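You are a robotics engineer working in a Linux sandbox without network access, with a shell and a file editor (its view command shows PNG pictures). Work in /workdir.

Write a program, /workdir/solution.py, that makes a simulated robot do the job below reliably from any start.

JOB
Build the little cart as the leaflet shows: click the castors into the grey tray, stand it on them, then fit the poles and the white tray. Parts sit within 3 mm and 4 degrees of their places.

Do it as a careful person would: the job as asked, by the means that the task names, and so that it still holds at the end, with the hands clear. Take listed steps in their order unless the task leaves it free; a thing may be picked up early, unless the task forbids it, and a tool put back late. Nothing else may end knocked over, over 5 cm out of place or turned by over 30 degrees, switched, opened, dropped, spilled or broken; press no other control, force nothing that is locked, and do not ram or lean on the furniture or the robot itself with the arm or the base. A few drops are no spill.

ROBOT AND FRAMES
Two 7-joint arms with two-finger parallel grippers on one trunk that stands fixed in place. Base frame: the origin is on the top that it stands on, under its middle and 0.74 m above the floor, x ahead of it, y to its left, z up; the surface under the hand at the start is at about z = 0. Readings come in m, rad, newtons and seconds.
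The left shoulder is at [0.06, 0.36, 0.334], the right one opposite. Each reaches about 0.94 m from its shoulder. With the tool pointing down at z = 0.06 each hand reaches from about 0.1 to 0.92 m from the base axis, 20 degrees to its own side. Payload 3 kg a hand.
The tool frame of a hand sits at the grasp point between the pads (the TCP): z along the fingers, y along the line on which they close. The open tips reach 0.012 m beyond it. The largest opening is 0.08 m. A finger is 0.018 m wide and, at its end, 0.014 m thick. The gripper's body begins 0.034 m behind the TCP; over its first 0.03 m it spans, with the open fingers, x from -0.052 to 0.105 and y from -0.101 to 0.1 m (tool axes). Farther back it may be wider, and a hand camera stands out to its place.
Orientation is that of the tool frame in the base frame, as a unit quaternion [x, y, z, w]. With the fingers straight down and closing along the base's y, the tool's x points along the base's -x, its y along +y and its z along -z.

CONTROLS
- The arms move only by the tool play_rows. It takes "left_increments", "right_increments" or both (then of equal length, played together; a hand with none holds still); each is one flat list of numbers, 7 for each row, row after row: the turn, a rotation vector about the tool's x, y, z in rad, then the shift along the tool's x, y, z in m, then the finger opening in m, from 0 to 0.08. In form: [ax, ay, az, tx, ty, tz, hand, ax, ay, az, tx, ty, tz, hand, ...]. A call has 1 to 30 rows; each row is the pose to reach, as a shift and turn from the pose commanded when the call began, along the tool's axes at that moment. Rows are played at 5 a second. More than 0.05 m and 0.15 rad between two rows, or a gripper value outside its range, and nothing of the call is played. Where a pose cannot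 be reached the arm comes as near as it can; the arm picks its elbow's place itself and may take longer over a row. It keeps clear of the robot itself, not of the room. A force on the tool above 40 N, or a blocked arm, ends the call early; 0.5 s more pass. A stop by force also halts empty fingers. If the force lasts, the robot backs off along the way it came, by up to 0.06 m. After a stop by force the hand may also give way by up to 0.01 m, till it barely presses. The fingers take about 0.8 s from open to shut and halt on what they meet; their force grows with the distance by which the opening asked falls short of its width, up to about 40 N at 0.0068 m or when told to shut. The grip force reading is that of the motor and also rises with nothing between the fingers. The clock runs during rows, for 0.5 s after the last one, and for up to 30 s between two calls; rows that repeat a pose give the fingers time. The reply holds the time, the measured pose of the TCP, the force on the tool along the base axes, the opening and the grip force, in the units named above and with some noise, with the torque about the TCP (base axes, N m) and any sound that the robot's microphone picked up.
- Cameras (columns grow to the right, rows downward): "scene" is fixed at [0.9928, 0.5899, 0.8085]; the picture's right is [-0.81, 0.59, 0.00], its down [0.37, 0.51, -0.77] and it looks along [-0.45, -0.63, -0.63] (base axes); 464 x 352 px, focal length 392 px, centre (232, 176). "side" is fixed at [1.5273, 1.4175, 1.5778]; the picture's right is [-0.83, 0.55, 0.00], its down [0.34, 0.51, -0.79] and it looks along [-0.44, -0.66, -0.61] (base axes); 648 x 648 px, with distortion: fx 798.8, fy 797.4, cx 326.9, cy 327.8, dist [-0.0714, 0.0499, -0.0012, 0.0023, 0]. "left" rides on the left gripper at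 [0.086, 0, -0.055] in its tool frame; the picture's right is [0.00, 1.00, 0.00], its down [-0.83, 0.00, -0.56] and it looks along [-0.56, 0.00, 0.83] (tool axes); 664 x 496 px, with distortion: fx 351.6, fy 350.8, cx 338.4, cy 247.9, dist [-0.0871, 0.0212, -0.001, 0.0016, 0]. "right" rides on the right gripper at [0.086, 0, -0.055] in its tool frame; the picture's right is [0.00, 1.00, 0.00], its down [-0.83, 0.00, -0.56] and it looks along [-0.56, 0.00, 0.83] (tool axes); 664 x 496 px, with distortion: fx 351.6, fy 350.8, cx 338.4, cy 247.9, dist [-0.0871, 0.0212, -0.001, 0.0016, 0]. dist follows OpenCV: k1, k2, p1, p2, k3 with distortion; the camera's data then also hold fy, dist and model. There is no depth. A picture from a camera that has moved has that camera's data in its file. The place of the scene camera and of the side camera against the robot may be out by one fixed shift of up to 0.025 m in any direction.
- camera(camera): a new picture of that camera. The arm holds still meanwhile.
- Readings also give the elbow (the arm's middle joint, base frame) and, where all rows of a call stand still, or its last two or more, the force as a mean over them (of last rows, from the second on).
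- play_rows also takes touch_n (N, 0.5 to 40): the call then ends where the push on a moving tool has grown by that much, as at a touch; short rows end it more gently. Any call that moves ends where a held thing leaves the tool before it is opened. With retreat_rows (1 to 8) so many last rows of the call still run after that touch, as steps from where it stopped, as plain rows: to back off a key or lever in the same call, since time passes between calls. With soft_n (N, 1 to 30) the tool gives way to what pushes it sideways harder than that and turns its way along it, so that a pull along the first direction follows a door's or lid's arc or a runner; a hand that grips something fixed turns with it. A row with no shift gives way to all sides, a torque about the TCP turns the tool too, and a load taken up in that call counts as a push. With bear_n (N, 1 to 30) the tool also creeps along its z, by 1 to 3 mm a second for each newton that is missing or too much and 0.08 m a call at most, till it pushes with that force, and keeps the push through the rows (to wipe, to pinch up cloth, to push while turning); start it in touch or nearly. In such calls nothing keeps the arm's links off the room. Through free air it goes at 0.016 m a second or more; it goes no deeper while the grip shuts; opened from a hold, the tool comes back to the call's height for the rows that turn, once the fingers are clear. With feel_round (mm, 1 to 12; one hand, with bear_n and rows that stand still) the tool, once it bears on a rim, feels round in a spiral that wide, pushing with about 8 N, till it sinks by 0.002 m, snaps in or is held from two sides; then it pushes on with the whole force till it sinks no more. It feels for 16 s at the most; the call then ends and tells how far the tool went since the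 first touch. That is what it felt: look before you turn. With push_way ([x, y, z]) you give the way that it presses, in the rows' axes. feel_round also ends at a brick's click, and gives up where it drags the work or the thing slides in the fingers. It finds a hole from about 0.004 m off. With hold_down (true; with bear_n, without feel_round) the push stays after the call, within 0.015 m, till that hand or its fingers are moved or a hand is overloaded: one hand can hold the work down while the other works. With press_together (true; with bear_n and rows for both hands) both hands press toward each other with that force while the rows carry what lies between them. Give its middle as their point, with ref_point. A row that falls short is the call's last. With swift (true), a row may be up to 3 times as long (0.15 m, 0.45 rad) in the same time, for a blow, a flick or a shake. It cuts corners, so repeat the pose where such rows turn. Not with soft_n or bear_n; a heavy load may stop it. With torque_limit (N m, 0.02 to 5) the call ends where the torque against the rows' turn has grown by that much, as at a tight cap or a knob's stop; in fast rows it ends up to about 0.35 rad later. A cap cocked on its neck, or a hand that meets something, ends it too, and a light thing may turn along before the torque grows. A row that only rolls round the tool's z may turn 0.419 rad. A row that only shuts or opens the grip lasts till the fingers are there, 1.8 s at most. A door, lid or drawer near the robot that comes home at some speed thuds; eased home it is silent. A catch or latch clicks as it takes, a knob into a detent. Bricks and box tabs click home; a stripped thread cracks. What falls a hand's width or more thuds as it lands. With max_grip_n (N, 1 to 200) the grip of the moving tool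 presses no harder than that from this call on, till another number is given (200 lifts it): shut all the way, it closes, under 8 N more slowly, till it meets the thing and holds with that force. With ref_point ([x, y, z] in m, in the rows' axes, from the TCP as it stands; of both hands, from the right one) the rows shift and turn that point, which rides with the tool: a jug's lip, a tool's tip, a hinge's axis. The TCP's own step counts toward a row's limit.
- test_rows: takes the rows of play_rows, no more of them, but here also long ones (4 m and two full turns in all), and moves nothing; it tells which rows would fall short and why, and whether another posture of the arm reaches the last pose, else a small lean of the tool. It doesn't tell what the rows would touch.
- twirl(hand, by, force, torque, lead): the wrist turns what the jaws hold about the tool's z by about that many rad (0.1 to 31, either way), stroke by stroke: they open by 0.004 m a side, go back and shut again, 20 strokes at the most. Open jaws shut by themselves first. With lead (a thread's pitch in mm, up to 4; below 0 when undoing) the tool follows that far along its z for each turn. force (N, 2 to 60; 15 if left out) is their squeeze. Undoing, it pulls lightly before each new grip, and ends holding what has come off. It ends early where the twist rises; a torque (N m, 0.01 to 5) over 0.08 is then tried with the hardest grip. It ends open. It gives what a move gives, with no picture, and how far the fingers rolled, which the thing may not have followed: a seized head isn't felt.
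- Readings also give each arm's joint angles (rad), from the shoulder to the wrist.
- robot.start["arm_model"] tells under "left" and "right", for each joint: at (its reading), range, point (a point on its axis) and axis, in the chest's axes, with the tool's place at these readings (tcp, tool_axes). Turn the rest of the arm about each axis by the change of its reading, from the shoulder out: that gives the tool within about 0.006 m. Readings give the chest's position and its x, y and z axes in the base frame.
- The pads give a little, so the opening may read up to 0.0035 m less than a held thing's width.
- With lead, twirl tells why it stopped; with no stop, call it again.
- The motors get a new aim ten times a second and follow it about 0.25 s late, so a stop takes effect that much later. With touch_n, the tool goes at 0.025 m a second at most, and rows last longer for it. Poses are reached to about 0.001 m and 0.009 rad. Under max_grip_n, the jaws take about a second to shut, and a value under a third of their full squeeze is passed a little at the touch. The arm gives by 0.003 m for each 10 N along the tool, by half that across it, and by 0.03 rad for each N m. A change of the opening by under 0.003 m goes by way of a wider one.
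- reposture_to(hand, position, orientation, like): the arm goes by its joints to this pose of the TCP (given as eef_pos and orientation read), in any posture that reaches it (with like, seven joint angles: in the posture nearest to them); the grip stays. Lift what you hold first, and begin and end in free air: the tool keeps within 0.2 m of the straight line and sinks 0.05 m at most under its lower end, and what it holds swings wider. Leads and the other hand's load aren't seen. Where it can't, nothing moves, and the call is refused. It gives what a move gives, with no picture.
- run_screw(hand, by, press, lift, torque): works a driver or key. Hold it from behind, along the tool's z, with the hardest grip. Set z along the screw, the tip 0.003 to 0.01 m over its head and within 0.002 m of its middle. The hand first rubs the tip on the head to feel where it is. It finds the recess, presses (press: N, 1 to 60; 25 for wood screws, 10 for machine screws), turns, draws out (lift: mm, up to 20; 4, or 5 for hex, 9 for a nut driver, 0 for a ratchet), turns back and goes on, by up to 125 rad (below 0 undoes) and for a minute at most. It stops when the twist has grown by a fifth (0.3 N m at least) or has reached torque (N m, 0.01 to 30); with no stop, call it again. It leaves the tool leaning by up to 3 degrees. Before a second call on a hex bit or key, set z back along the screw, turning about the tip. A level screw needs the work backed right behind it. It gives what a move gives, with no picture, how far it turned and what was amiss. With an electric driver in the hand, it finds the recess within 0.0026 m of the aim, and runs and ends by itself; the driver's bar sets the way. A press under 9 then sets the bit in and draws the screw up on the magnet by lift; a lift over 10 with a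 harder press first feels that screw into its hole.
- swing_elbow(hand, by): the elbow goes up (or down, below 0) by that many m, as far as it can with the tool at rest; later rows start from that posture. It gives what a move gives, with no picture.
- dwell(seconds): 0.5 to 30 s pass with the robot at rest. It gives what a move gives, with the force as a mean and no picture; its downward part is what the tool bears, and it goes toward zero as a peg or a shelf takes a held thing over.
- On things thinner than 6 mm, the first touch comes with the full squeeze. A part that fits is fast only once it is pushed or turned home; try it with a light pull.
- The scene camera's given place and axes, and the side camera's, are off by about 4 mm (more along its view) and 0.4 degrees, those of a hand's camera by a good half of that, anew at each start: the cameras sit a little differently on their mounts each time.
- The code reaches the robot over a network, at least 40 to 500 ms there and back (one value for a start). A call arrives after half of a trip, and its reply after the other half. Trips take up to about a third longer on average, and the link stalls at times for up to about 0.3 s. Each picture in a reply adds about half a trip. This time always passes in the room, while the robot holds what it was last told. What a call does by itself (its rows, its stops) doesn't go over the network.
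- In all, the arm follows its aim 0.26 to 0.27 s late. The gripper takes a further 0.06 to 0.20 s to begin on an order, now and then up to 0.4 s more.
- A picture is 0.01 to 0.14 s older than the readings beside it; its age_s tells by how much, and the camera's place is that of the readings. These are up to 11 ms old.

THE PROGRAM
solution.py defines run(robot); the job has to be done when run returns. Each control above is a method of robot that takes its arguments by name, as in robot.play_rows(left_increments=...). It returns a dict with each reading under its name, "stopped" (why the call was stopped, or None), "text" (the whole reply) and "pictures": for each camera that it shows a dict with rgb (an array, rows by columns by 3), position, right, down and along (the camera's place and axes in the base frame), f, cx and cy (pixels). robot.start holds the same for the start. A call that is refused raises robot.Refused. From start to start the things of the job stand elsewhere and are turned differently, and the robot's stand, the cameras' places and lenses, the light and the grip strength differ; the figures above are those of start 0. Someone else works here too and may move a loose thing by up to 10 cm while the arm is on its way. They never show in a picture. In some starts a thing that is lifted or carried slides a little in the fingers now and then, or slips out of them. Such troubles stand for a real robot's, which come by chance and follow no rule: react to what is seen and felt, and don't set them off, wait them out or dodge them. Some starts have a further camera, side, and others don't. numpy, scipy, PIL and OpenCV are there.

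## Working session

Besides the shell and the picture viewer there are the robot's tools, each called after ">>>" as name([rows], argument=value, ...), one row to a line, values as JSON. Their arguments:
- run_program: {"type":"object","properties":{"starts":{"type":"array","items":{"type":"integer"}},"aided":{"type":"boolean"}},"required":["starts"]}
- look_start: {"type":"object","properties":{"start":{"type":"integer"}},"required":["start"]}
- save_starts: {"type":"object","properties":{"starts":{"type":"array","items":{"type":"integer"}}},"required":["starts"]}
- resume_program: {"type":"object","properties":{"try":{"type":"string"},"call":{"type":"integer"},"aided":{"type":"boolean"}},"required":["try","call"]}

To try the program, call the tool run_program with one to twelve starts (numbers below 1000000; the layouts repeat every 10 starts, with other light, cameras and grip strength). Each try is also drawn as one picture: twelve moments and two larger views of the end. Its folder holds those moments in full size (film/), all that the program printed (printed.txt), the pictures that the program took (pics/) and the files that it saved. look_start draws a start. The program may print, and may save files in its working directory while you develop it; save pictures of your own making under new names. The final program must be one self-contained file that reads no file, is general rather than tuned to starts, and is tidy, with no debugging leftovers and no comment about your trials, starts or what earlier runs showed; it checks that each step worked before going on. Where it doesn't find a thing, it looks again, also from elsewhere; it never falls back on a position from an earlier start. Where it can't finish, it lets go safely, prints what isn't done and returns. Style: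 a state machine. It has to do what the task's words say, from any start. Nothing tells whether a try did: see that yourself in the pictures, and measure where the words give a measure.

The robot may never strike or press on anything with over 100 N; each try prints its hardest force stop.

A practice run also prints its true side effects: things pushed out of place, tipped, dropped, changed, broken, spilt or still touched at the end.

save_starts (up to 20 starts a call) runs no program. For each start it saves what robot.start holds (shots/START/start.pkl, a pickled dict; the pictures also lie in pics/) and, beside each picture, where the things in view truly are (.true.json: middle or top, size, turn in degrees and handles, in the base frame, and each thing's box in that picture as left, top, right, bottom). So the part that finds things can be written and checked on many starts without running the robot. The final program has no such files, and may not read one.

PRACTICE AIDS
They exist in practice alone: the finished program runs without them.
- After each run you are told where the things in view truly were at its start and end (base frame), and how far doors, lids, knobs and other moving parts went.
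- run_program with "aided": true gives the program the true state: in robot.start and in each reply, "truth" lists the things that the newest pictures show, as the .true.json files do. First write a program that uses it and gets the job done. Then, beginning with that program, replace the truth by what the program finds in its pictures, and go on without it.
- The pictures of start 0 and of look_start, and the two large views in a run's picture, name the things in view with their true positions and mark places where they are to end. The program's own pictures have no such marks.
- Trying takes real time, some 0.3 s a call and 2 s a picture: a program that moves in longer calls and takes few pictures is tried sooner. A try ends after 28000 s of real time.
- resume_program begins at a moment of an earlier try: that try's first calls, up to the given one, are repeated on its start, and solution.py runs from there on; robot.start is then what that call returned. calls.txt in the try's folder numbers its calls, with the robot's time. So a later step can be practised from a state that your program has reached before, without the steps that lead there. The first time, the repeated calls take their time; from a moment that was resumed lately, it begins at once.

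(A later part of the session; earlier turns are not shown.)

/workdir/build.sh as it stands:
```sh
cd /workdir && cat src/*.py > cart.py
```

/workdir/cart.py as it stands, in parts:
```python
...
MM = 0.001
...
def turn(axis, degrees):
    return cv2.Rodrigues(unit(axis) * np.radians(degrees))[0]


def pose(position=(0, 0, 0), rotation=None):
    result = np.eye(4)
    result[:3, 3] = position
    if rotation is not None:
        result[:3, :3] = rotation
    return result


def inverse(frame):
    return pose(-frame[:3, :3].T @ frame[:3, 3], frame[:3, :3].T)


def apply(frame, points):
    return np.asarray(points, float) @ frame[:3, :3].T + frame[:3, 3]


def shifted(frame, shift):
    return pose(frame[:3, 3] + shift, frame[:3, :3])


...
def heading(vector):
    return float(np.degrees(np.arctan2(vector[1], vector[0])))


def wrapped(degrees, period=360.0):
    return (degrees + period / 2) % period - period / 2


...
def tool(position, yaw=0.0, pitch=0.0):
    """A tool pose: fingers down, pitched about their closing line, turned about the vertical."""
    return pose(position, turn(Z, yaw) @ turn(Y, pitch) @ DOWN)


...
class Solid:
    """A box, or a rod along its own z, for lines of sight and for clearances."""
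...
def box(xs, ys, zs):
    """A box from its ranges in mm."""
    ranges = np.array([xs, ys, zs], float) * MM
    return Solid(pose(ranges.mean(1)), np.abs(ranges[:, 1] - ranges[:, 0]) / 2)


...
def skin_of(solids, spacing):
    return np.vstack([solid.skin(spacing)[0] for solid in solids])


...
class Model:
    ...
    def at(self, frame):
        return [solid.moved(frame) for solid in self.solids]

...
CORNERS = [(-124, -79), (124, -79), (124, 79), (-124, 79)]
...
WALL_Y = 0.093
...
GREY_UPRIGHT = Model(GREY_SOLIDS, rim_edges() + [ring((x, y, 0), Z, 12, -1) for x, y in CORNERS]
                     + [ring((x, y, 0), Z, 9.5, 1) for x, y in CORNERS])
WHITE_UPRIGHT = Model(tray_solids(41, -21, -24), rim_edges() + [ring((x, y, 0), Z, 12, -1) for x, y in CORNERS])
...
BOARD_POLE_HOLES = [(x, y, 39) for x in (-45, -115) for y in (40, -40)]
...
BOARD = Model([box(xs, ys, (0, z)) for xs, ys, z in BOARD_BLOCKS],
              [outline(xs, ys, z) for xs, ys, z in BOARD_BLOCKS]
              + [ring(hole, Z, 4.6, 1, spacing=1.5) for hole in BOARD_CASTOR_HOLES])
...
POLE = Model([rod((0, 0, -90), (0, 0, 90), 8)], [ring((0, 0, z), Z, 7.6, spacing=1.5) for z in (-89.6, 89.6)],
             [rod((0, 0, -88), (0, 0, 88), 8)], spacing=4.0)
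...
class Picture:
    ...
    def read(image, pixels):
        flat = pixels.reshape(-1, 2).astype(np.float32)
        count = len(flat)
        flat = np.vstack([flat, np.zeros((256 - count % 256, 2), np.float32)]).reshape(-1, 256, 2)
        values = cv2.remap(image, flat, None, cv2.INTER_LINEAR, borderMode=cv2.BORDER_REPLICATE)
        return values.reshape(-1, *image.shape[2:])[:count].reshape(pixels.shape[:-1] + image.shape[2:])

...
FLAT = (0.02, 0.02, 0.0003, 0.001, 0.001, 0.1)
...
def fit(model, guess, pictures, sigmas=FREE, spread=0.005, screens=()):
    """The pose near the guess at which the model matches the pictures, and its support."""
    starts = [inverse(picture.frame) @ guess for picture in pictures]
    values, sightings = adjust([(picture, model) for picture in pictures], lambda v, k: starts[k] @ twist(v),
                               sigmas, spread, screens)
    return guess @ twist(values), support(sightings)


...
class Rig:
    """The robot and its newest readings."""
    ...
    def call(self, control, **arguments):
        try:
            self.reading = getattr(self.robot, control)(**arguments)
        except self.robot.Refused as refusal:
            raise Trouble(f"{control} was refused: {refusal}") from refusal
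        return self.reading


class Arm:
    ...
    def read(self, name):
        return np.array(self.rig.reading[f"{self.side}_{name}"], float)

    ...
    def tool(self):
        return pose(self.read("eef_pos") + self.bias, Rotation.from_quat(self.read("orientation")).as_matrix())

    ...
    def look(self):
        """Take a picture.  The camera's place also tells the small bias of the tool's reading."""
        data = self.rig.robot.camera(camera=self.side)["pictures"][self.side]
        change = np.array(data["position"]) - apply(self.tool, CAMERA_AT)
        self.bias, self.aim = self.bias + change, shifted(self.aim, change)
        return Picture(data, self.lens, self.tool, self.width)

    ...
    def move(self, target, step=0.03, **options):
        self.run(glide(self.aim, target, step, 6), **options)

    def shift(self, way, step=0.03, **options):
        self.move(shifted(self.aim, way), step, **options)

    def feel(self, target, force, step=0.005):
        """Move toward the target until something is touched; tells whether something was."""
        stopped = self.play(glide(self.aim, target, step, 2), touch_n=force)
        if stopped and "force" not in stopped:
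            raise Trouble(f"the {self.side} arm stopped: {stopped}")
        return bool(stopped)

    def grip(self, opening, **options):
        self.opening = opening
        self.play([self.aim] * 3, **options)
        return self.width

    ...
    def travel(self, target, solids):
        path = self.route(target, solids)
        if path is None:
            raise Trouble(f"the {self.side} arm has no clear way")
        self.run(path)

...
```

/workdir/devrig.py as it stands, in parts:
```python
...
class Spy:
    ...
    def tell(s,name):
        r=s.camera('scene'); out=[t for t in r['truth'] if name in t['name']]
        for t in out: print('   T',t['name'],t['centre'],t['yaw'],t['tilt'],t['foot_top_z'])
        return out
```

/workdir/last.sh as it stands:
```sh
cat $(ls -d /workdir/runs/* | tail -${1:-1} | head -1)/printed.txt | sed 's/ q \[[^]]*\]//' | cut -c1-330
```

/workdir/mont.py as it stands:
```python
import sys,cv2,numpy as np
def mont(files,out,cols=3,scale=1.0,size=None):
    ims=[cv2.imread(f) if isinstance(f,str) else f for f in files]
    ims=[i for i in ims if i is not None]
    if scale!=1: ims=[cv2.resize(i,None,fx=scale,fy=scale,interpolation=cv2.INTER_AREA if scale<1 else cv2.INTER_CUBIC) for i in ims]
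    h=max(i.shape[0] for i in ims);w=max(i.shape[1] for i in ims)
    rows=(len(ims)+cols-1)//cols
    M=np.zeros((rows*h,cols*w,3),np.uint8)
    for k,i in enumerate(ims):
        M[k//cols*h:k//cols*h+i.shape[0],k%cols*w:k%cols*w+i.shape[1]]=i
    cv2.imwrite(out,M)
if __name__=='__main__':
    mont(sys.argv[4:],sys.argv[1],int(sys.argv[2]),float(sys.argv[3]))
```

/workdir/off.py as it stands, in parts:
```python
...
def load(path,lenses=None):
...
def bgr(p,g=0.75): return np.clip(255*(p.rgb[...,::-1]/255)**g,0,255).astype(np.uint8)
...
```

```bash
cd /workdir; cp solution.py exp_full.py; cp v/state.pkl v/state13.pkl; tail -3 runs/013_start2/calls.txt | cut -c1-150; cat >> devrig.py <<'E'
def resumed(robot,path,verbose=True):
    import cart
    st=pickle.load(open(path,'rb')); spy=Spy(robot,verbose); spy.start=st['start']; rig=cart.Rig(spy)
    rig.call('dwell',seconds=0.5)
    for a,l in zip((rig.left,rig.right),st['lens']):
        a.lens=l; a.aim=a.tool; a.opening=0 if a.read('finger_force')>5 else min(0.08,a.width)
    return spy,rig,st
def cam(pos,yaw,pitch):
    import cart
    T=cart.tool([0,0,0],yaw,pitch); return cart.shifted(T,np.array(pos)-T[:3,:3]@cart.CAMERA_AT)
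def desc(T): return f"{np.round(T[:3,3]*1000,2)} yaw {np.degrees(np.arctan2(T[1,0],T[0,0])):.2f} z {np.round(T[:3,2],4)}"
E
cat > solution.py <<'E'
import sys; sys.path.insert(0,'/workdir')
from devrig import *
from cart import *
def run(robot):
    spy,rig,st=resumed(robot,'/workdir/v/state13.pkl'); L,R=rig.left,rig.right; G,B,W=st['G'],st['B'],st['W']
    poles=[pose(apply(B,np.array(h)*MM)*[1,1,0]+[0,0,0.099]) for h in BOARD_POLE_HOLES]
    base=[box((-500,1500),(-1500,1500),(-100,0)),box((-500,1500),(-900,-700),(0,2000)),Solid(pose([0.28,-0.03,0],turn(Y,-25))@pose([-0.05,0,0.15]),[0.05,0.25,0.15])]+BOARD.at(B)+WHITE_UPRIGHT.at(W)+GREY_UPRIGHT.at(G)
    spy.tag='socket'
    for k in (0,2):
        h=apply(G,np.array([*CORNERS[k],0])*MM)
        R.travel(cam(h+[0.0,0,0.14],170,30),base+[s for p in poles for s in POLE.at(p)]); R.look()
    for k in range(4):
        P=poles[k]; room=base+[s for i,p in enumerate(poles) if i!=k for s in POLE.at(p)]
        grasp=tool(P[:3,3]+[0,0,0.075],170); R.opening=0.036; spy.tag=f'pover{k}'
        R.travel(shifted(grasp,0.06*Z),room+POLE.at(P)); p=R.look()
        P2,s=fit(POLE,P,[p],(0.003,0.003,0.0005,0.01,0.01,0.001),0.003,room); print('pole',desc(P2),s)
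        R.feel(grasp,5); R.grip(0); R.look()
        hold=inverse(R.tool)@P
        R.shift(0.045*Z,0.01); R.load=skin_of(POLE.at(hold),0.01); spy.tag=f'plift{k}'; p=R.look()
        P2,s=fit(POLE,R.tool@hold,[p],(0.003,0.003,0.0005,0.03,0.03,0.001),0.003); print('held',desc(inverse(R.tool)@P2),s,desc(hold))
        goal=pose(apply(G,np.array([*CORNERS[k],90])*MM))@inverse(hold)
        R.travel(shifted(goal,0.03*Z),room); spy.tag=f'phover{k}'; p=R.look()
        P2,s=fit(POLE,R.tool@hold,[p],(0.003,0.003,0.0005,0.03,0.03,0.001),0.003); hold=inverse(R.tool)@P2; print('held',desc(hold),s)
        G,s=fit(GREY_UPRIGHT,G,[p],FLAT,0.003,POLE.at(P2)); print('tray',desc(G),s)
        goal=pose(apply(G,np.array([*CORNERS[k],90])*MM))@inverse(hold)
        R.move(shifted(goal,0.005*Z)); R.heard_click=False
        R.feel(shifted(goal,-0.04*Z),6,0.003); print('depth',(R.tool-goal)[:3,3]*1000,R.heard_click)
        if not R.heard_click:
            R.feel(shifted(goal,-0.04*Z),20,0.002); print('depth',(R.tool-goal)[:3,3]*1000,R.heard_click)
        poles[k]=R.tool@hold
        R.grip(0.036); R.load=np.zeros((0,3)); R.shift(0.05*Z); spy.tag=f'pin{k}'; R.look()
    spy.tell('pole'); spy.tell('grey')
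    st.update(G=G,poles=poles)
    pickle.dump(st,open('/workdir/v/state14.pkl','wb'))
E
```

```text
105 209.8 s swing_elbow
106 214.1 s play_rows
107 214.5 s camera
```

>>> resume_program(try="013_start2", call=106, aided=true)

```text
start 2: the program ran to its end; ended at 328 s after 67 calls; force stops 0; side effects: none; picture: runs/014_start2/film.png
truly, at the start (base frame, m): grey cart tray middle [0.483, -0.058, 0.021], turned 84.0 degrees; cart pole middle [0.465, -0.443, 0.099], turned 0.0 degrees; cart pole middle [0.465, -0.363, 0.099], turned 0.0 degrees; cart pole middle [0.395, -0.443, 0.099], turned 0.0 degrees; cart pole middle [0.395, -0.363, 0.099], turned 0.0 degrees; white cart tray middle [0.567, 0.244, 0.021], turned 4.0 degrees; castor middle [0.615, -0.443, 0.043], turned 90.0 degrees; castor middle [0.615, -0.363, 0.043], turned 90.0 degrees; castor middle [0.535, -0.443, 0.043], turned 90.0 degrees; castor middle [0.535, -0.363, 0.043], turned 90.0 degrees; cart parts board middle [0.51, -0.403, 0.02], turned 90.0 degrees
truly, at the end (base frame, m): grey cart tray middle [0.493, -0.07, 0.068], turned -90.0 degrees; cart pole middle [0.416, -0.194, 0.155], turned 1.0 degrees; cart pole middle [0.414, 0.052, 0.155], turned 0.0 degrees; cart pole middle [0.57, 0.053, 0.155], turned 1.0 degrees; cart pole middle [0.572, -0.193, 0.155], turned 0.0 degrees; white cart tray middle [0.567, 0.244, 0.021], turned 4.0 degrees; castor middle [0.406, -0.194, 0.03], turned -89.0 degrees; castor middle [0.404, 0.052, 0.03], turned -90.0 degrees; castor middle [0.56, 0.053, 0.03], turned -90.0 degrees; castor middle [0.562, -0.193, 0.03], turned -90.0 degrees; cart leaflet middle [0.181, -0.009, 0.133], turned 96.0 degrees
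 hand): the force on the tool changed by as mu [0.5744, -0.1941, 0.2288] F [-0.4, 0.2, 1.1] [0.01, -0.01, -0.03] g 0.0151 
depth [  0.1237  -0.6852 -24.5131] False
  [47] play_ r 295.0 {'touch_n': 20} stopped in row 8 (right hand): the force on the tool changed by as muc [0.5755, -0.1929, 0.2282] F [0.0, -0.8, 1.5] [-0.09, -0.13, 0.01] g 0.0151 
depth [  1.2237   0.5148 -25.1131] False
  [48] play_ r 296.9   [0.5745, -0.1935, 0.2279] F [0.5, 0.1, -0.1] [0.0, 0.01, 0.02] g 0.0358 
  [49] play_ r 298.1   [0.5745, -0.1934, 0.2779] F [0.1, 0.1, -0.2] [0.02, -0.01, 0.03] g 0.0358 
  [51] play_ r 301.8   [0.3949, -0.4431, 0.2328] F [-0.6, 0.1, -0.7] [-0.01, -0.02, 0.01] g 0.0358 
pole [ 394.87 -442.51   99.  ] yaw -0.00 z [-0.0001 -0.0007  1.    ] 0.7222222089767456
  [53] play_ r 305.9 {'touch_n': 5}  [0.3963, -0.4435, 0.1731] F [-0.8, -0.6, -0.6] [-0.05, 0.01, 0.01] g 0.0358 
  [54] play_ r 307.7   [0.3963, -0.4434, 0.1733] F [-0.1, 0.7, -0.1] [0.0, -0.01, -0.01] g 0.0146 
  [56] play_ r 310.1   [0.3953, -0.4426, 0.218] F [-0.5, 0.8, -1.7] [-0.03, -0.01, -0.01] g 0.0146 
held [-1.62 -0.21 74.9 ] yaw -10.10 z [ 0.0004  0.0032 -1.    ] 0.6787174344062805 [-0.56 -0.52 74.9 ] yaw -10.10 z [ 0.  0. -1.]
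  [58] play_ r 316.0   [0.5726, 0.0543, 0.2826] F [-0.2, 0.4, -0.7] [0.0, 0.01, 0.01] g 0.0146 
held [-1.88 -0.38 74.9 ] yaw -10.10 z [ 0.0024  0.0047 -1.    ] 0.892815113067627
tray [494.36 -70.52  89.  ] yaw -89.42 z [-0. -0.  1.] 0.4577585756778717
  [60] play_ r 317.7   [0.5747, 0.0551, 0.2583] F [-0.8, 0.5, 0.2] [-0.01, -0.01, 0.01] g 0.0146 
  [61] play_ r 321.2 {'touch_n': 6} stopped in row 13 (right hand): the force on the tool changed by as mu [0.5735, 0.0536, 0.2292] F [-1.2, 0.1, 0.5] [0.01, -0.03, 0.01] g 0.0146 
depth [ -0.1317  -0.0663 -24.0119] False
  [62] play_ r 323.6 {'touch_n': 20} stopped in row 8 (right hand): the force on the tool changed by as muc [0.5741, 0.054, 0.2288] F [0.7, -0.5, 1.7] [0.02, -0.02, 0.01] g 0.0146 
depth [  0.4683   0.3337 -24.4119] False
  [63] play_ r 325.5   [0.5733, 0.053, 0.2286] F [-1.0, 0.2, -0.7] [0.01, 0.02, 0.0] g 0.0356 
  [64] play_ r 326.7   [0.5722, 0.0523, 0.2781] F [0.8, 0.2, 0.1] [-0.01, -0.05, 0.02] g 0.0356 
   T cart pole [0.416, -0.194, 0.155] 1.0 0 [0.065, 0.245]
   T cart pole [0.414, 0.052, 0.155] 0.0 0 [0.065, 0.245]
   T cart pole [0.57, 0.053, 0.155] 1.0 0 [0.065, 0.245]
   T cart pole [0.572, -0.193, 0.155] 0.0 0 [0.065, 0.245]
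   T grey cart tray [0.493, -0.07, 0.068] -90.0 180 [0.047, 0.089]
```

```bash
cd /workdir; sh last.sh | grep -v "^  \[.*\] play_ r [0-9.]*   " | cut -c1-200 | sed 's/stopped in row.*mu[c ]*/STOP/' | head -40; python -c "
from off import *
pics,L=load('014_start2')
d={p.tag:p for p in pics}
mont([bgr(pics[0])]+[bgr(d[k]) for k in ('pover1','phover2','pin3')],'v/a.png',2)
"
```

```text
  [1] dwell r 211.8 {'seconds': 0.5}  [0.4357, -0.0612, 0.3366] F [-1.0, -0.2, 0.6] [-0.01, 0.0, -0.04] g 0.0801 
pole [ 463.86 -362.88   99.  ] yaw 0.00 z [-0.0002  0.0019  1.    ] 0.7361111044883728
  [8] play_ r 225.6 {'touch_n': 5}  [0.4654, -0.3629, 0.1731] F [0.0, -0.9, -0.4] [-0.01, 0.02, 0.02] g 0.0356 
held [-0.63  0.45 74.61] yaw -10.10 z [ 0.0001 -0.0098 -1.    ] 0.699999988079071 [ 0.45  0.18 74.61] yaw -10.10 z [-0.0002 -0.002  -1.    ]
held [-0.33 -0.39 74.62] yaw -10.10 z [ 0.0019 -0.002  -1.    ] 0.6571428775787354
tray [492.59 -71.05  89.01] yaw -89.67 z [ 0. -0.  1.] 0.5734187364578247
  [16] play_ r 239.9 {'touch_n': 6} STOP[0.413, 0.0523, 0.229] F [0.0, -0.1, 0.6] [-0.03, -0.02, -0.01] g 0.015 
depth [  0.0506   0.4836 -24.2111] False
  [17] play_ r 242.1 {'touch_n': 20} STOP[0.4141, 0.0528, 0.229] F [-0.2, -1.6, 1.3] [-0.02, -0.04, 0.01] g 0.0151 
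depth [  1.1506   0.9836 -24.2111] False
pole [ 464.4  -442.78   99.  ] yaw 0.00 z [ 0.     -0.0003  1.    ] 0.8333333134651184
  [23] play_ r 253.9 {'touch_n': 5}  [0.4659, -0.443, 0.1737] F [0.9, -0.5, -0.5] [0.0, -0.01, -0.03] g 0.036 
held [-1.55  0.29 75.34] yaw -10.10 z [ 0.0065 -0.0034 -1.    ] 0.8428571224212646 [-0.31  0.19 75.34] yaw -10.10 z [ 0.0018 -0.0022 -1.    ]
held [-2.2   0.11 75.34] yaw -10.10 z [ 0.003 -0.004 -1.   ] 0.8714285492897034
tray [495.32 -69.7   89.  ] yaw -89.44 z [0. 0. 1.] 0.584521472454071
  [31] play_ r 266.9 {'touch_n': 6} STOP[0.4199, -0.1946, 0.2297] F [1.0, 0.0, 1.0] [0.04, -0.04, -0.01] g 0.0149 
depth [  0.4209   0.5691 -24.305 ] False
  [32] play_ r 269.0 {'touch_n': 20} STOP[0.4205, -0.1946, 0.2289] F [0.9, 0.1, 0.6] [-0.01, -0.11, 0.0] g 0.0149 
depth [  1.0209   0.5691 -25.105 ] False
pole [ 395.21 -362.82   99.  ] yaw -0.00 z [-0.     -0.0003  1.    ] 0.7204890847206116
  [38] play_ r 279.1 {'touch_n': 5}  [0.3942, -0.3627, 0.1738] F [0.2, -0.5, 0.1] [0.02, 0.03, -0.01] g 0.0359 
held [-0.85 -0.24 74.83] yaw -9.98 z [ 0.0005 -0.0033 -1.    ] 0.8571428656578064 [ 0.66 -0.26 74.83] yaw -9.98 z [ 0.0043  0.0036 -1.    ]
held [-0.51  0.01 74.83] yaw -9.98 z [ 0.0025 -0.003  -1.    ] 0.6645077466964722
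tray [493.66 -70.02  89.02] yaw -89.44 z [ 0. -0.  1.] 0.532804012298584
  [46] play_ r 292.6 {'touch_n': 6} STOP[0.5744, -0.1941, 0.2288] F [-0.4, 0.2, 1.1] [0.01, -0.01, -0.03] g 0.0151 
depth [  0.1237  -0.6852 -24.5131] False
  [47] play_ r 295.0 {'touch_n': 20} STOP[0.5755, -0.1929, 0.2282] F [0.0, -0.8, 1.5] [-0.09, -0.13, 0.01] g 0.0151 
depth [  1.2237   0.5148 -25.1131] False
pole [ 394.87 -442.51   99.  ] yaw -0.00 z [-0.0001 -0.0007  1.    ] 0.7222222089767456
  [53] play_ r 305.9 {'touch_n': 5}  [0.3963, -0.4435, 0.1731] F [-0.8, -0.6, -0.6] [-0.05, 0.01, 0.01] g 0.0358 
held [-1.62 -0.21 74.9 ] yaw -10.10 z [ 0.0004  0.0032 -1.    ] 0.6787174344062805 [-0.56 -0.52 74.9 ] yaw -10.10 z [ 0.  0. -1.]
held [-1.88 -0.38 74.9 ] yaw -10.10 z [ 0.0024  0.0047 -1.    ] 0.892815113067627
tray [494.36 -70.52  89.  ] yaw -89.42 z [-0. -0.  1.] 0.4577585756778717
  [61] play_ r 321.2 {'touch_n': 6} STOP[0.5735, 0.0536, 0.2292] F [-1.2, 0.1, 0.5] [0.01, -0.03, 0.01] g 0.0146 
depth [ -0.1317  -0.0663 -24.0119] False
  [62] play_ r 323.6 {'touch_n': 20} STOP[0.5741, 0.054, 0.2288] F [0.7, -0.5, 1.7] [0.02, -0.02, 0.01] g 0.0146 
depth [  0.4683   0.3337 -24.4119] False
   T cart pole [0.416, -0.194, 0.155] 1.0 0 [0.065, 0.245]
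   T cart pole [0.414, 0.052, 0.155] 0.0 0 [0.065, 0.245]
   T cart pole [0.57, 0.053, 0.155] 1.0 0 [0.065, 0.245]
```

View /workdir/v/a.png

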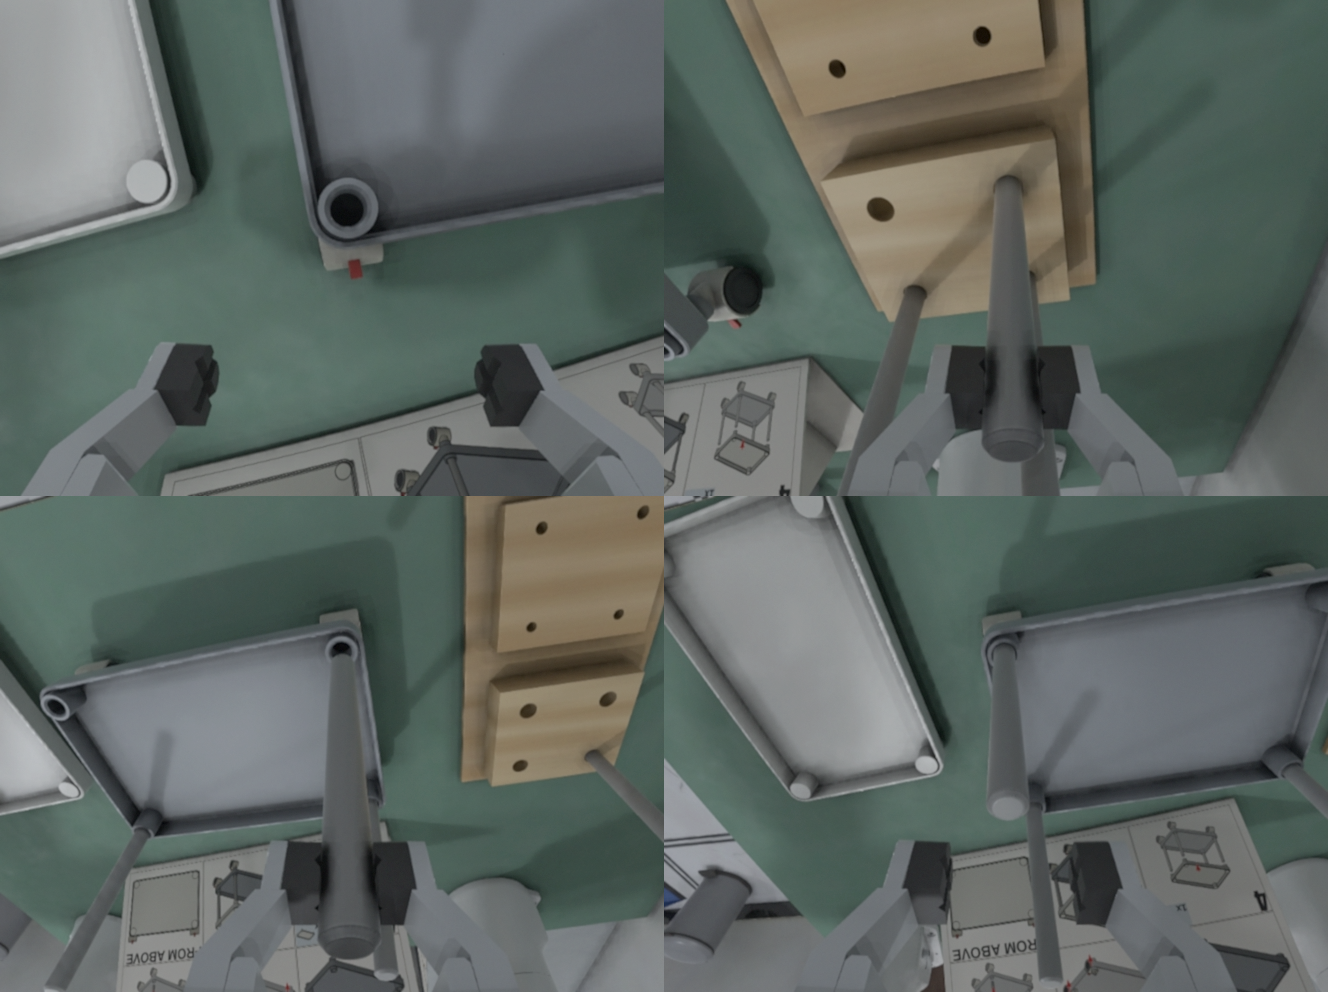

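```bash
cd /workdir
tail -3 runs/014_start2/calls.txt; cat > solution.py <<'E'
import sys; sys.path.insert(0,'/workdir')
from devrig import *
from cart import *
def run(robot):
    spy,rig,st=resumed(robot,'/workdir/v/state14.pkl'); L,R=rig.left,rig.right; G,B,W,poles=st['G'],st['B'],st['W'],st['poles']
    base=[box((-500,1500),(-1500,1500),(-100,0)),box((-500,1500),(-900,-700),(0,2000)),Solid(pose([0.28,-0.03,0],turn(Y,-25))@pose([-0.05,0,0.15]),[0.05,0.25,0.15])]+BOARD.at(B)+GREY_UPRIGHT.at(G)+[s for p in poles for s in POLE.at(p)]
    room=base+WHITE_UPRIGHT.at(W)
    spy.tag='tops'; R.opening=0.08; pics=[]
    for c,yaw,pitch in (([0.49,-0.07,0.5],170,30),([0.49,-0.25,0.48],90,0)):
        R.travel(cam(c,yaw,pitch),room); pics.append(R.look())
    G,s=fit(GREY_UPRIGHT,G,pics,FLAT,0.004); print('tray',desc(G),s)
    tops=[]
    for k in range(4):
        P,s=fit(POLE,pose(apply(G,np.array([*CORNERS[k],66])*MM)),pics,(0.003,0.003,0.0005,0.03,0.03,0.001),0.003); print('pole',desc(P),s,apply(inverse(G)@P,[[0,0,0.09],[0,0,-0.09]]).ravel()*1000); tops.append(apply(P,[0,0,0.09]))
    R.travel(cam([0.49,-0.45,0.36],90,-35),room)
    spy.tag='white'; L.travel(cam(W[:3,3]+[0,0,0.32],0,28),room); p=L.look(); W,s=fit(WHITE_UPRIGHT,W,[p],FLAT); print('white',desc(W),s)
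    grasp=tool(apply(W,[0,WALL_Y,-0.006]),heading(W[:3,0])); L.opening=0.03
    L.travel(shifted(grasp,0.05*Z),room); L.look(); L.feel(grasp,4); L.grip(0)
    hold=inverse(L.tool)@W
    L.shift(0.04*Z,0.008); L.load=skin_of(WHITE_UPRIGHT.at(hold),0.012); spy.tag='wlift'; p=L.look()
    W2,s=fit(WHITE_UPRIGHT,L.tool@hold,[p],(0.002,0.002,0.002,0.03,0.03,0.02),0.003); print(desc(hold)); hold=inverse(L.tool)@W2; print('held',desc(hold),s)
    yaw=wrapped(heading(G[:3,0])+90,180)-90
    goal=pose([*np.mean(tops,0)[:2],0.245+0.041],turn(Z,yaw))
    L.travel(shifted(goal,0.03*Z)@inverse(hold),base); spy.tag='whover'; p=L.look(); q=R.look()
    for pp in ([p],[q],[p,q]):
        W2,s=fit(WHITE_UPRIGHT,L.tool@hold,pp,(0.002,0.002,0.002,0.03,0.03,0.02),0.003); print('white',desc(W2),s,desc(inverse(L.tool)@W2))
    hold=inverse(L.tool)@W2
    L.move(shifted(goal,0.005*Z)@inverse(hold)); L.look(); R.look(); spy.tell('white')
    L.feel(shifted(goal,-0.045*Z)@inverse(hold),5,0.003); print('depth',desc(inverse(goal)@L.tool@hold),L.heard_click); spy.tag='wtouch'; L.look(); R.look(); spy.tell('white')
    L.feel(shifted(goal,-0.045*Z)@inverse(hold),12,0.002); print('depth',desc(inverse(goal)@L.tool@hold),L.heard_click); spy.tell('white')
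    L.grip(0.03); L.load=np.zeros((0,3)); L.shift(0.06*Z); spy.tag='won'; L.look(); R.look(); spy.tell('cart')
    st.update(G=G,W=goal)
    pickle.dump(st,open('/workdir/v/state15.pkl','wb'))
E
```

```text
171 327.0 s camera
172 327.5 s camera
173 328.0 s camera
```

>>> resume_program(try="014_start2", call=170, aided=true)

```text
start 2: the program ran to its end; ended at 374 s after 32 calls; force stops 0; side effects: none; picture: runs/015_start2/film.png
truly, at the start (base frame, m): grey cart tray middle [0.483, -0.058, 0.021], turned 84.0 degrees; cart pole middle [0.465, -0.443, 0.099], turned 0.0 degrees; cart pole middle [0.465, -0.363, 0.099], turned 0.0 degrees; cart pole middle [0.395, -0.443, 0.099], turned 0.0 degrees; cart pole middle [0.395, -0.363, 0.099], turned 0.0 degrees; white cart tray middle [0.567, 0.244, 0.021], turned 4.0 degrees; castor middle [0.615, -0.443, 0.043], turned 90.0 degrees; castor middle [0.615, -0.363, 0.043], turned 90.0 degrees; castor middle [0.535, -0.443, 0.043], turned 90.0 degrees; castor middle [0.535, -0.363, 0.043], turned 90.0 degrees; cart parts board middle [0.51, -0.403, 0.02], turned 90.0 degrees
truly, at the end (base frame, m): grey cart tray middle [0.494, -0.07, 0.068], turned -90.0 degrees; cart pole middle [0.417, -0.194, 0.155], turned 0.0 degrees; cart pole middle [0.415, 0.052, 0.155], turned 0.0 degrees; cart pole middle [0.571, 0.053, 0.155], turned 1.0 degrees; cart pole middle [0.573, -0.193, 0.155], turned 0.0 degrees; white cart tray middle [0.494, -0.07, 0.245], turned -90.0 degrees; castor middle [0.407, -0.194, 0.029], turned -89.0 degrees; castor middle [0.405, 0.052, 0.029], turned -90.0 degrees; castor middle [0.561, 0.053, 0.029], turned -90.0 degrees; castor middle [0.563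, -0.193, 0.029], turned -90.0 degrees; cart parts board middle [0.51, -0.403, 0.02], turned 90.0 degrees
 0.3359, 0.0875] F [0.0, -0.7, -0.4] [0.01, -0.02, 0.01] g 0.0296 
  [11] play_ l 348.4 {'touch_n': 4}  [0.5604, 0.3373, 0.0361] F [0.3, -0.2, -0.1] [-0.05, -0.01, -0.01] g 0.0296 
  [12] play_ l 350.2   [0.5604, 0.3372, 0.0363] F [-0.9, -0.4, -0.5] [0.01, -0.08, -0.12] g 0.0039 
  [13] play_ l 352.1   [0.56, 0.3381, 0.0764] F [1.2, 0.4, -2.1] [0.18, 0.02, 0.0] g 0.0039 
[  0.68 -93.8   -5.47] yaw 179.92 z [-0. -0. -1.]
held [  0.68 -94.08  -5.49] yaw 179.64 z [-0.0008 -0.0008 -1.    ] 0.6845979690551758
  [15] play_ l 358.4   [0.5881, -0.0708, 0.3114] F [0.6, -0.4, -1.8] [-0.02, -0.18, 0.0] g 0.0039 
white [494.92 -70.4  315.93] yaw -89.51 z [-0.0025  0.0035  1.    ] 0.7320054173469543 [  0.68 -94.19  -5.5 ] yaw 179.68 z [-0.0007 -0.0011 -1.    ]
white [495.2  -69.3  315.34] yaw -89.71 z [-0.0089  0.0084  0.9999] 0.5939438343048096 [  1.78 -93.9   -4.91] yaw 179.87 z [ 0.0041 -0.0075 -1.    ]
white [495.31 -69.51 315.32] yaw -89.97 z [-0.01    0.0086  0.9999] 0.5805950164794922 [  1.56 -93.8   -4.89] yaw -179.87 z [ 0.0044 -0.0086 -1.    ]
  [18] play_ l 360.8   [0.5877, -0.0706, 0.2864] F [1.2, 0.6, -2.5] [-0.05, -0.17, 0.02] g 0.0039 
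   T white cart tray [0.495, -0.071, 0.271] -90.0 0 [0.249, 0.292]
  [22] play_ l 365.3 {'touch_n': 5} stopped in row 11 (left hand): the force on the tool changed by as muc [0.5883, -0.0702, 0.2617] F [0.0, -0.1, -2.0] [-0.11, -0.17, -0.03] g 0.0039 
depth [ -0.83   0.56 -19.36] yaw -0.27 z [-0.003   0.0013  1.    ] False
   T white cart tray [0.495, -0.071, 0.246] -90.0 0 [0.225, 0.267]
  [26] play_ l 368.7 {'touch_n': 12} stopped in row 5 (left hand): the force on the tool changed by as much [0.5886, -0.0706, 0.2614] F [0.4, 0.9, -0.9] [-0.14, -0.21, 0.02] g 0.0038 
depth [ -0.09   0.94 -19.4 ] yaw -0.27 z [-0.003   0.0013  1.    ] False
   T white cart tray [0.495, -0.071, 0.246] -90.0 0 [0.225, 0.267]
  [28] play_ l 370.8   [0.5875, -0.0702, 0.2611] F [-0.2, -0.9, 0.7] [0.0, -0.01, -0.03] g 0.0296 
  [29] play_ l 372.1   [0.5875, -0.0698, 0.3209] F [0.3, -0.4, -1.8] [-0.01, 0.01, 0.02] g 0.0296 
   T grey cart tray [0.494, -0.07, 0.068] -90.0 180 [0.047, 0.089]
   T cart pole [0.417, -0.194, 0.155] 0.0 0 [0.065, 0.245]
   T cart pole [0.415, 0.052, 0.155] 0.0 0 [0.065, 0.245]
   T cart pole [0.571, 0.053, 0.155] 1.0 0 [0.065, 0.245]
   T cart pole [0.573, -0.193, 0.155] 0.0 0 [0.065, 0.245]
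   T white cart tray [0.494, -0.07, 0.245] -90.0 0 [0.225, 0.266]
   T cart parts board [0.51, -0.403, 0.02] 90.0 0 [0.0, 0.039]
```

```bash
cd /workdir; sh last.sh | cut -c1-200 | sed 's/stopped in row.*mu[c ]*/STOP/' | head -26
```

```text
  [1] dwell r 326.4 {'seconds': 0.5}  [0.5722, 0.0519, 0.2789] F [-0.4, -0.2, 0.3] [0.0, 0.03, -0.02] g 0.0361 
  [2] play_ r 329.3   [0.4433, -0.0594, 0.4096] F [0.5, 0.7, 0.1] [0.02, 0.0, -0.02] g 0.0795 
  [4] play_ r 333.8   [0.4931, -0.1642, 0.4252] F [0.2, -0.4, -0.1] [-0.01, 0.01, 0.0] g 0.0795 
tray [495.04 -71.26  89.  ] yaw -89.69 z [-0.      0.0001  1.    ] 0.5034422874450684
pole [415.64  53.31 154.99] yaw -0.00 z [0.0023 0.0001 1.    ] 0.5964608192443848 [-124.9907  -78.5277  155.9998 -124.9843  -78.9502  -23.9997]
pole [ 416.34 -194.17  155.  ] yaw 0.00 z [-0.0003  0.0026  1.    ] 0.9343822598457336 [122.2637 -79.3869 155.9997 122.7184 -79.332  -23.9997]
pole [ 573.17 -193.27  155.01] yaw -0.00 z [0.0004 0.0007 1.    ] 0.9626699686050415 [122.3605  77.5124 156.0001 122.4831  77.4382 -23.9999]
pole [572.16  55.22 154.99] yaw -0.00 z [0.0057 0.0054 1.    ] 0.8875114917755127 [-126.5465   78.3161  155.9972 -125.5804   77.2723  -23.9972]
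  [6] play_ r 337.6   [0.488, -0.3483, 0.3639] F [-0.1, -0.3, 0.5] [-0.02, 0.0, 0.01] g 0.0795 
  [7] play_ l 340.7   [0.6177, 0.2417, 0.2711] F [0.0, -0.1, 0.8] [0.02, 0.02, -0.02] g 0.0795 
white [568.   244.2   41.17] yaw 4.32 z [ 0. -0.  1.] 0.9406779408454895
  [9] play_ l 344.9   [0.5587, 0.3359, 0.0875] F [0.0, -0.7, -0.4] [0.01, -0.02, 0.01] g 0.0296 
  [11] play_ l 348.4 {'touch_n': 4}  [0.5604, 0.3373, 0.0361] F [0.3, -0.2, -0.1] [-0.05, -0.01, -0.01] g 0.0296 
  [12] play_ l 350.2   [0.5604, 0.3372, 0.0363] F [-0.9, -0.4, -0.5] [0.01, -0.08, -0.12] g 0.0039 
  [13] play_ l 352.1   [0.56, 0.3381, 0.0764] F [1.2, 0.4, -2.1] [0.18, 0.02, 0.0] g 0.0039 
[  0.68 -93.8   -5.47] yaw 179.92 z [-0. -0. -1.]
held [  0.68 -94.08  -5.49] yaw 179.64 z [-0.0008 -0.0008 -1.    ] 0.6845979690551758
  [15] play_ l 358.4   [0.5881, -0.0708, 0.3114] F [0.6, -0.4, -1.8] [-0.02, -0.18, 0.0] g 0.0039 
white [494.92 -70.4  315.93] yaw -89.51 z [-0.0025  0.0035  1.    ] 0.7320054173469543 [  0.68 -94.19  -5.5 ] yaw 179.68 z [-0.0007 -0.0011 -1.    ]
white [495.2  -69.3  315.34] yaw -89.71 z [-0.0089  0.0084  0.9999] 0.5939438343048096 [  1.78 -93.9   -4.91] yaw 179.87 z [ 0.0041 -0.0075 -1.    ]
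white [495.31 -69.51 315.32] yaw -89.97 z [-0.01    0.0086  0.9999] 0.5805950164794922 [  1.56 -93.8   -4.89] yaw -179.87 z [ 0.0044 -0.0086 -1.    ]
  [18] play_ l 360.8   [0.5877, -0.0706, 0.2864] F [1.2, 0.6, -2.5] [-0.05, -0.17, 0.02] g 0.0039 
   T white cart tray [0.495, -0.071, 0.271] -90.0 0 [0.249, 0.292]
  [22] play_ l 365.3 {'touch_n': 5} STOP[0.5883, -0.0702, 0.2617] F [0.0, -0.1, -2.0] [-0.11, -0.17, -0.03] g 0.0039 
depth [ -0.83   0.56 -19.36] yaw -0.27 z [-0.003   0.0013  1.    ] False
   T white cart tray [0.495, -0.071, 0.246] -90.0 0 [0.225, 0.267]
```

```bash
cd /workdir; cat > solution.py <<'E'
import sys; sys.path.insert(0,'/workdir')
from devrig import *
from cart import *
def run(robot):
    spy,rig,st=resumed(robot,'/workdir/v/state15.pkl'); L,R=rig.left,rig.right; G,W=st['G'],st['W']
    L.shift(0.04*Z); L.grip(0)
    for k in range(4):
        p=apply(G,np.array([*CORNERS[k],0])*MM)*[1,1,0]+[0,0,0.266+0.012]
        T=pose(p,L.aim[:3,:3]); L.move(shifted(T,0.03*Z)); L.feel(shifted(T,-0.005*Z),4,0.003); L.feel(shifted(T,-0.025*Z),36,0.002); L.shift(0.03*Z)
    spy.tell('cart')
    L.move(tool([0.45,0.4,0.35],-45))
    spy.tag='leaflet'
    R.move(cam([0.5,-0.3,0.42],150,0)); R.look()
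E
tail -2 runs/015_start2/calls.txt; python -c "
from off import *
pics,L=load('015_start2')
mont([bgr(p) for p in pics if p.tag in('whover','won') and p.hand=='right'][::2]+[bgr(p) for p in pics if p.tag in('whover','won') and p.hand=='left'][::2],'v/a.png',2)
"
```

```text
201 372.9 s camera
202 373.4 s camera
```

View /workdir/v/a.png

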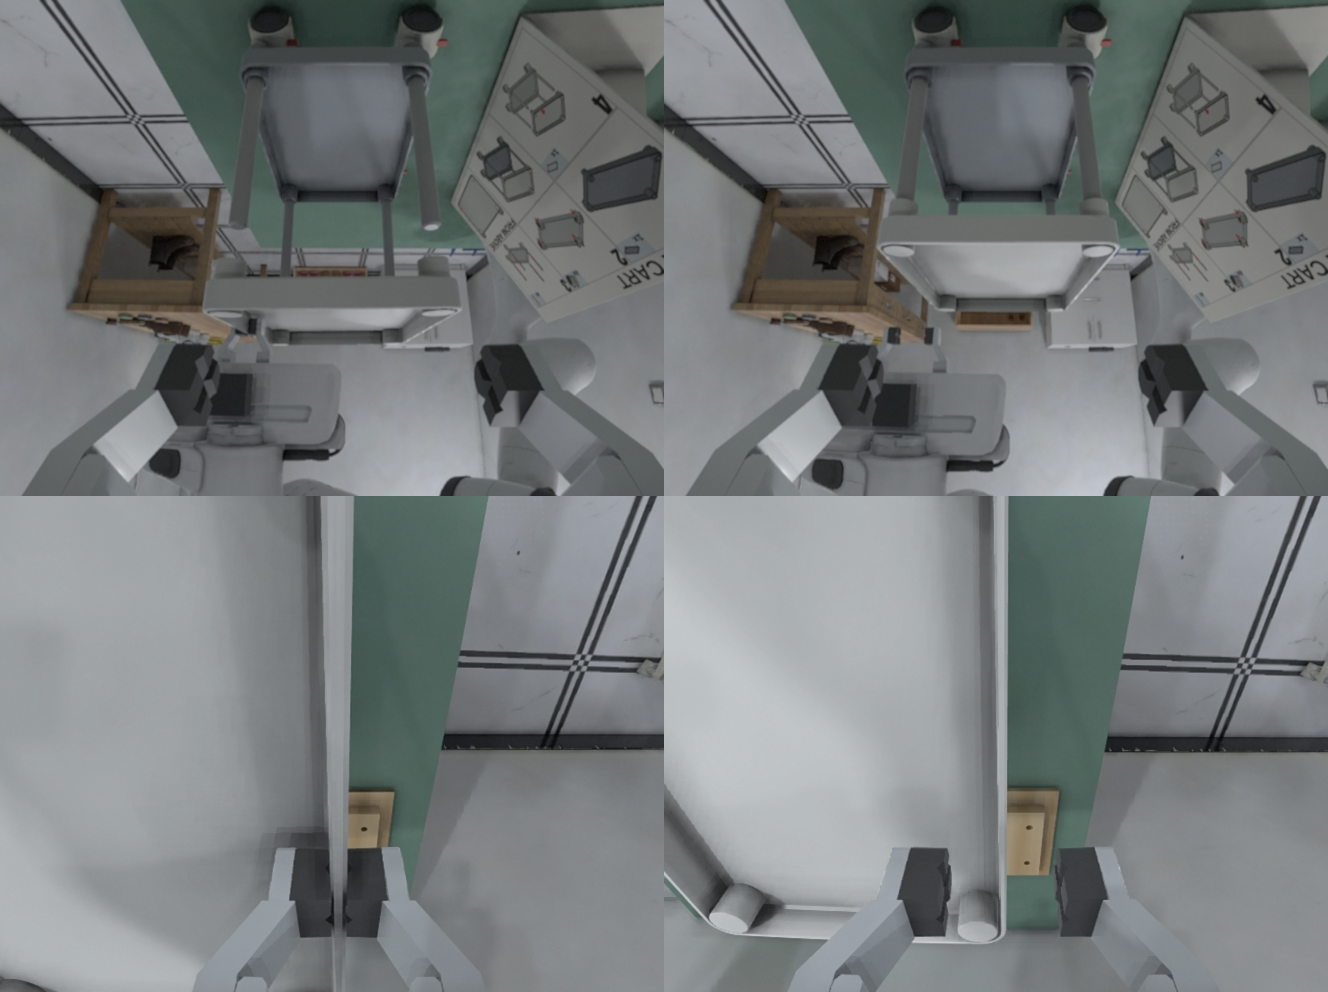

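>>> resume_program(try="015_start2", call=199, aided=true)

```text
start 2: the program ran to its end; ended at 425 s after 23 calls; force stops 0; side effects: none; picture: runs/016_start2/film.png
truly, at the start (base frame, m): grey cart tray middle [0.483, -0.058, 0.021], turned 84.0 degrees; cart pole middle [0.465, -0.443, 0.099], turned 0.0 degrees; cart pole middle [0.465, -0.363, 0.099], turned 0.0 degrees; cart pole middle [0.395, -0.443, 0.099], turned 0.0 degrees; cart pole middle [0.395, -0.363, 0.099], turned 0.0 degrees; white cart tray middle [0.567, 0.244, 0.021], turned 4.0 degrees; castor middle [0.615, -0.443, 0.043], turned 90.0 degrees; castor middle [0.615, -0.363, 0.043], turned 90.0 degrees; castor middle [0.535, -0.443, 0.043], turned 90.0 degrees; castor middle [0.535, -0.363, 0.043], turned 90.0 degrees; cart parts board middle [0.51, -0.403, 0.02], turned 90.0 degrees
truly, at the end (base frame, m): grey cart tray middle [0.494, -0.071, 0.068], turned -90.0 degrees; cart pole middle [0.416, -0.194, 0.155], turned 0.0 degrees; cart pole middle [0.415, 0.052, 0.155], turned 0.0 degrees; cart pole middle [0.571, 0.053, 0.155], turned 0.0 degrees; cart pole middle [0.573, -0.193, 0.155], turned 0.0 degrees; white cart tray middle [0.494, -0.071, 0.245], turned -90.0 degrees; castor middle [0.407, -0.194, 0.029], turned -89.0 degrees; castor middle [0.405, 0.052, 0.029], turned -90.0 degrees; castor middle [0.561, 0.053, 0.029], turned -90.0 degrees; castor middle [0.563, -0.193, 0.029], turned -90.0 degrees; cart parts board middle [0.51, -0.403, 0.02], turned 90.0 degrees; cart leaflet middle [0.181, -0.009, 0.133], turned 96.0 degrees
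ce on the tool changed by as muc [0.419, 0.0499, 0.2783] F [-0.6, -0.2, 3.6] [0.0, 0.05, 0.0] g 0.0003 
  [7] play_ l 386.2   [0.4184, 0.0506, 0.3075] F [-0.7, -0.9, -0.2] [-0.03, 0.04, 0.02] g 0.0003 
  [8] play_ l 388.9   [0.4173, -0.1971, 0.3085] F [-0.2, 0.2, -0.1] [0.05, 0.0, -0.01] g 0.0003 
  [9] play_ l 392.2 {'touch_n': 4} stopped in row 12 (left hand): the force on the tool changed by as muc [0.4195, -0.1966, 0.2784] F [0.0, -0.2, 0.3] [0.03, 0.03, -0.01] g 0.0003 
  [10] play_ l 395.6 {'touch_n': 36} stopped in row 13 (left hand): the force on the tool changed by as muc [0.4206, -0.1996, 0.2784] F [-0.7, -0.2, 2.9] [0.06, 0.02, -0.02] g 0.0003 
  [11] play_ l 396.7   [0.4192, -0.1995, 0.3063] F [-0.5, -0.5, -0.4] [-0.02, 0.0, -0.01] g 0.0003 
  [12] play_ l 398.7   [0.5775, -0.198, 0.3096] F [-0.8, 0.2, 0.2] [0.02, 0.0, 0.01] g 0.0003 
  [13] play_ l 402.1 {'touch_n': 4} stopped in row 12 (left hand): the force on the tool changed by as muc [0.5775, -0.1965, 0.2783] F [0.5, -0.5, 1.0] [0.01, 0.03, 0.0] g 0.0003 
  [14] play_ l 405.9 {'touch_n': 36} stopped in row 13 (left hand): the force on the tool changed by as muc [0.5778, -0.197, 0.2784] F [-0.4, -0.5, 3.1] [0.03, 0.04, 0.0] g 0.0003 
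  [15] play_ l 407.2   [0.5772, -0.1963, 0.3058] F [1.0, 0.0, -0.9] [-0.02, -0.01, 0.02] g 0.0003 
  [16] play_ l 409.8   [0.5755, 0.0517, 0.3092] F [-0.4, -0.4, 0.0] [-0.03, 0.01, 0.0] g 0.0003 
  [17] play_ l 413.0 {'touch_n': 4} stopped in row 12 (left hand): the force on the tool changed by as muc [0.5748, 0.0528, 0.2782] F [-0.7, -0.6, 0.1] [0.02, -0.01, 0.01] g 0.0003 
  [18] play_ l 416.4 {'touch_n': 36} stopped in row 13 (left hand): the force on the tool changed by as muc [0.5779, 0.0518, 0.2784] F [0.3, 0.3, 3.9] [0.01, 0.03, 0.01] g 0.0003 
  [19] play_ l 417.6   [0.5764, 0.0519, 0.3075] F [0.3, -0.5, 0.3] [0.03, 0.01, 0.01] g 0.0003 
   T grey cart tray [0.494, -0.071, 0.068] -90.0 180 [0.047, 0.089]
   T cart pole [0.416, -0.194, 0.155] 0.0 0 [0.065, 0.245]
   T cart pole [0.415, 0.052, 0.155] 0.0 0 [0.065, 0.245]
   T cart pole [0.571, 0.053, 0.155] 0.0 0 [0.065, 0.245]
   T cart pole [0.573, -0.193, 0.155] 0.0 0 [0.065, 0.245]
   T white cart tray [0.494, -0.071, 0.245] -90.0 0 [0.225, 0.266]
   T cart parts board [0.51, -0.403, 0.02] 90.0 0 [0.0, 0.039]
  [21] play_ l 421.6   [0.4544, 0.4001, 0.3459] F [0.1, -0.7, 0.3] [0.0, -0.02, 0.03] g 0.0003 
  [22] play_ r 424.9   [0.4251, -0.2573, 0.3662] F [-0.4, -0.1, 0.9] [0.01, 0.02, 0.02] g 0.0798
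```

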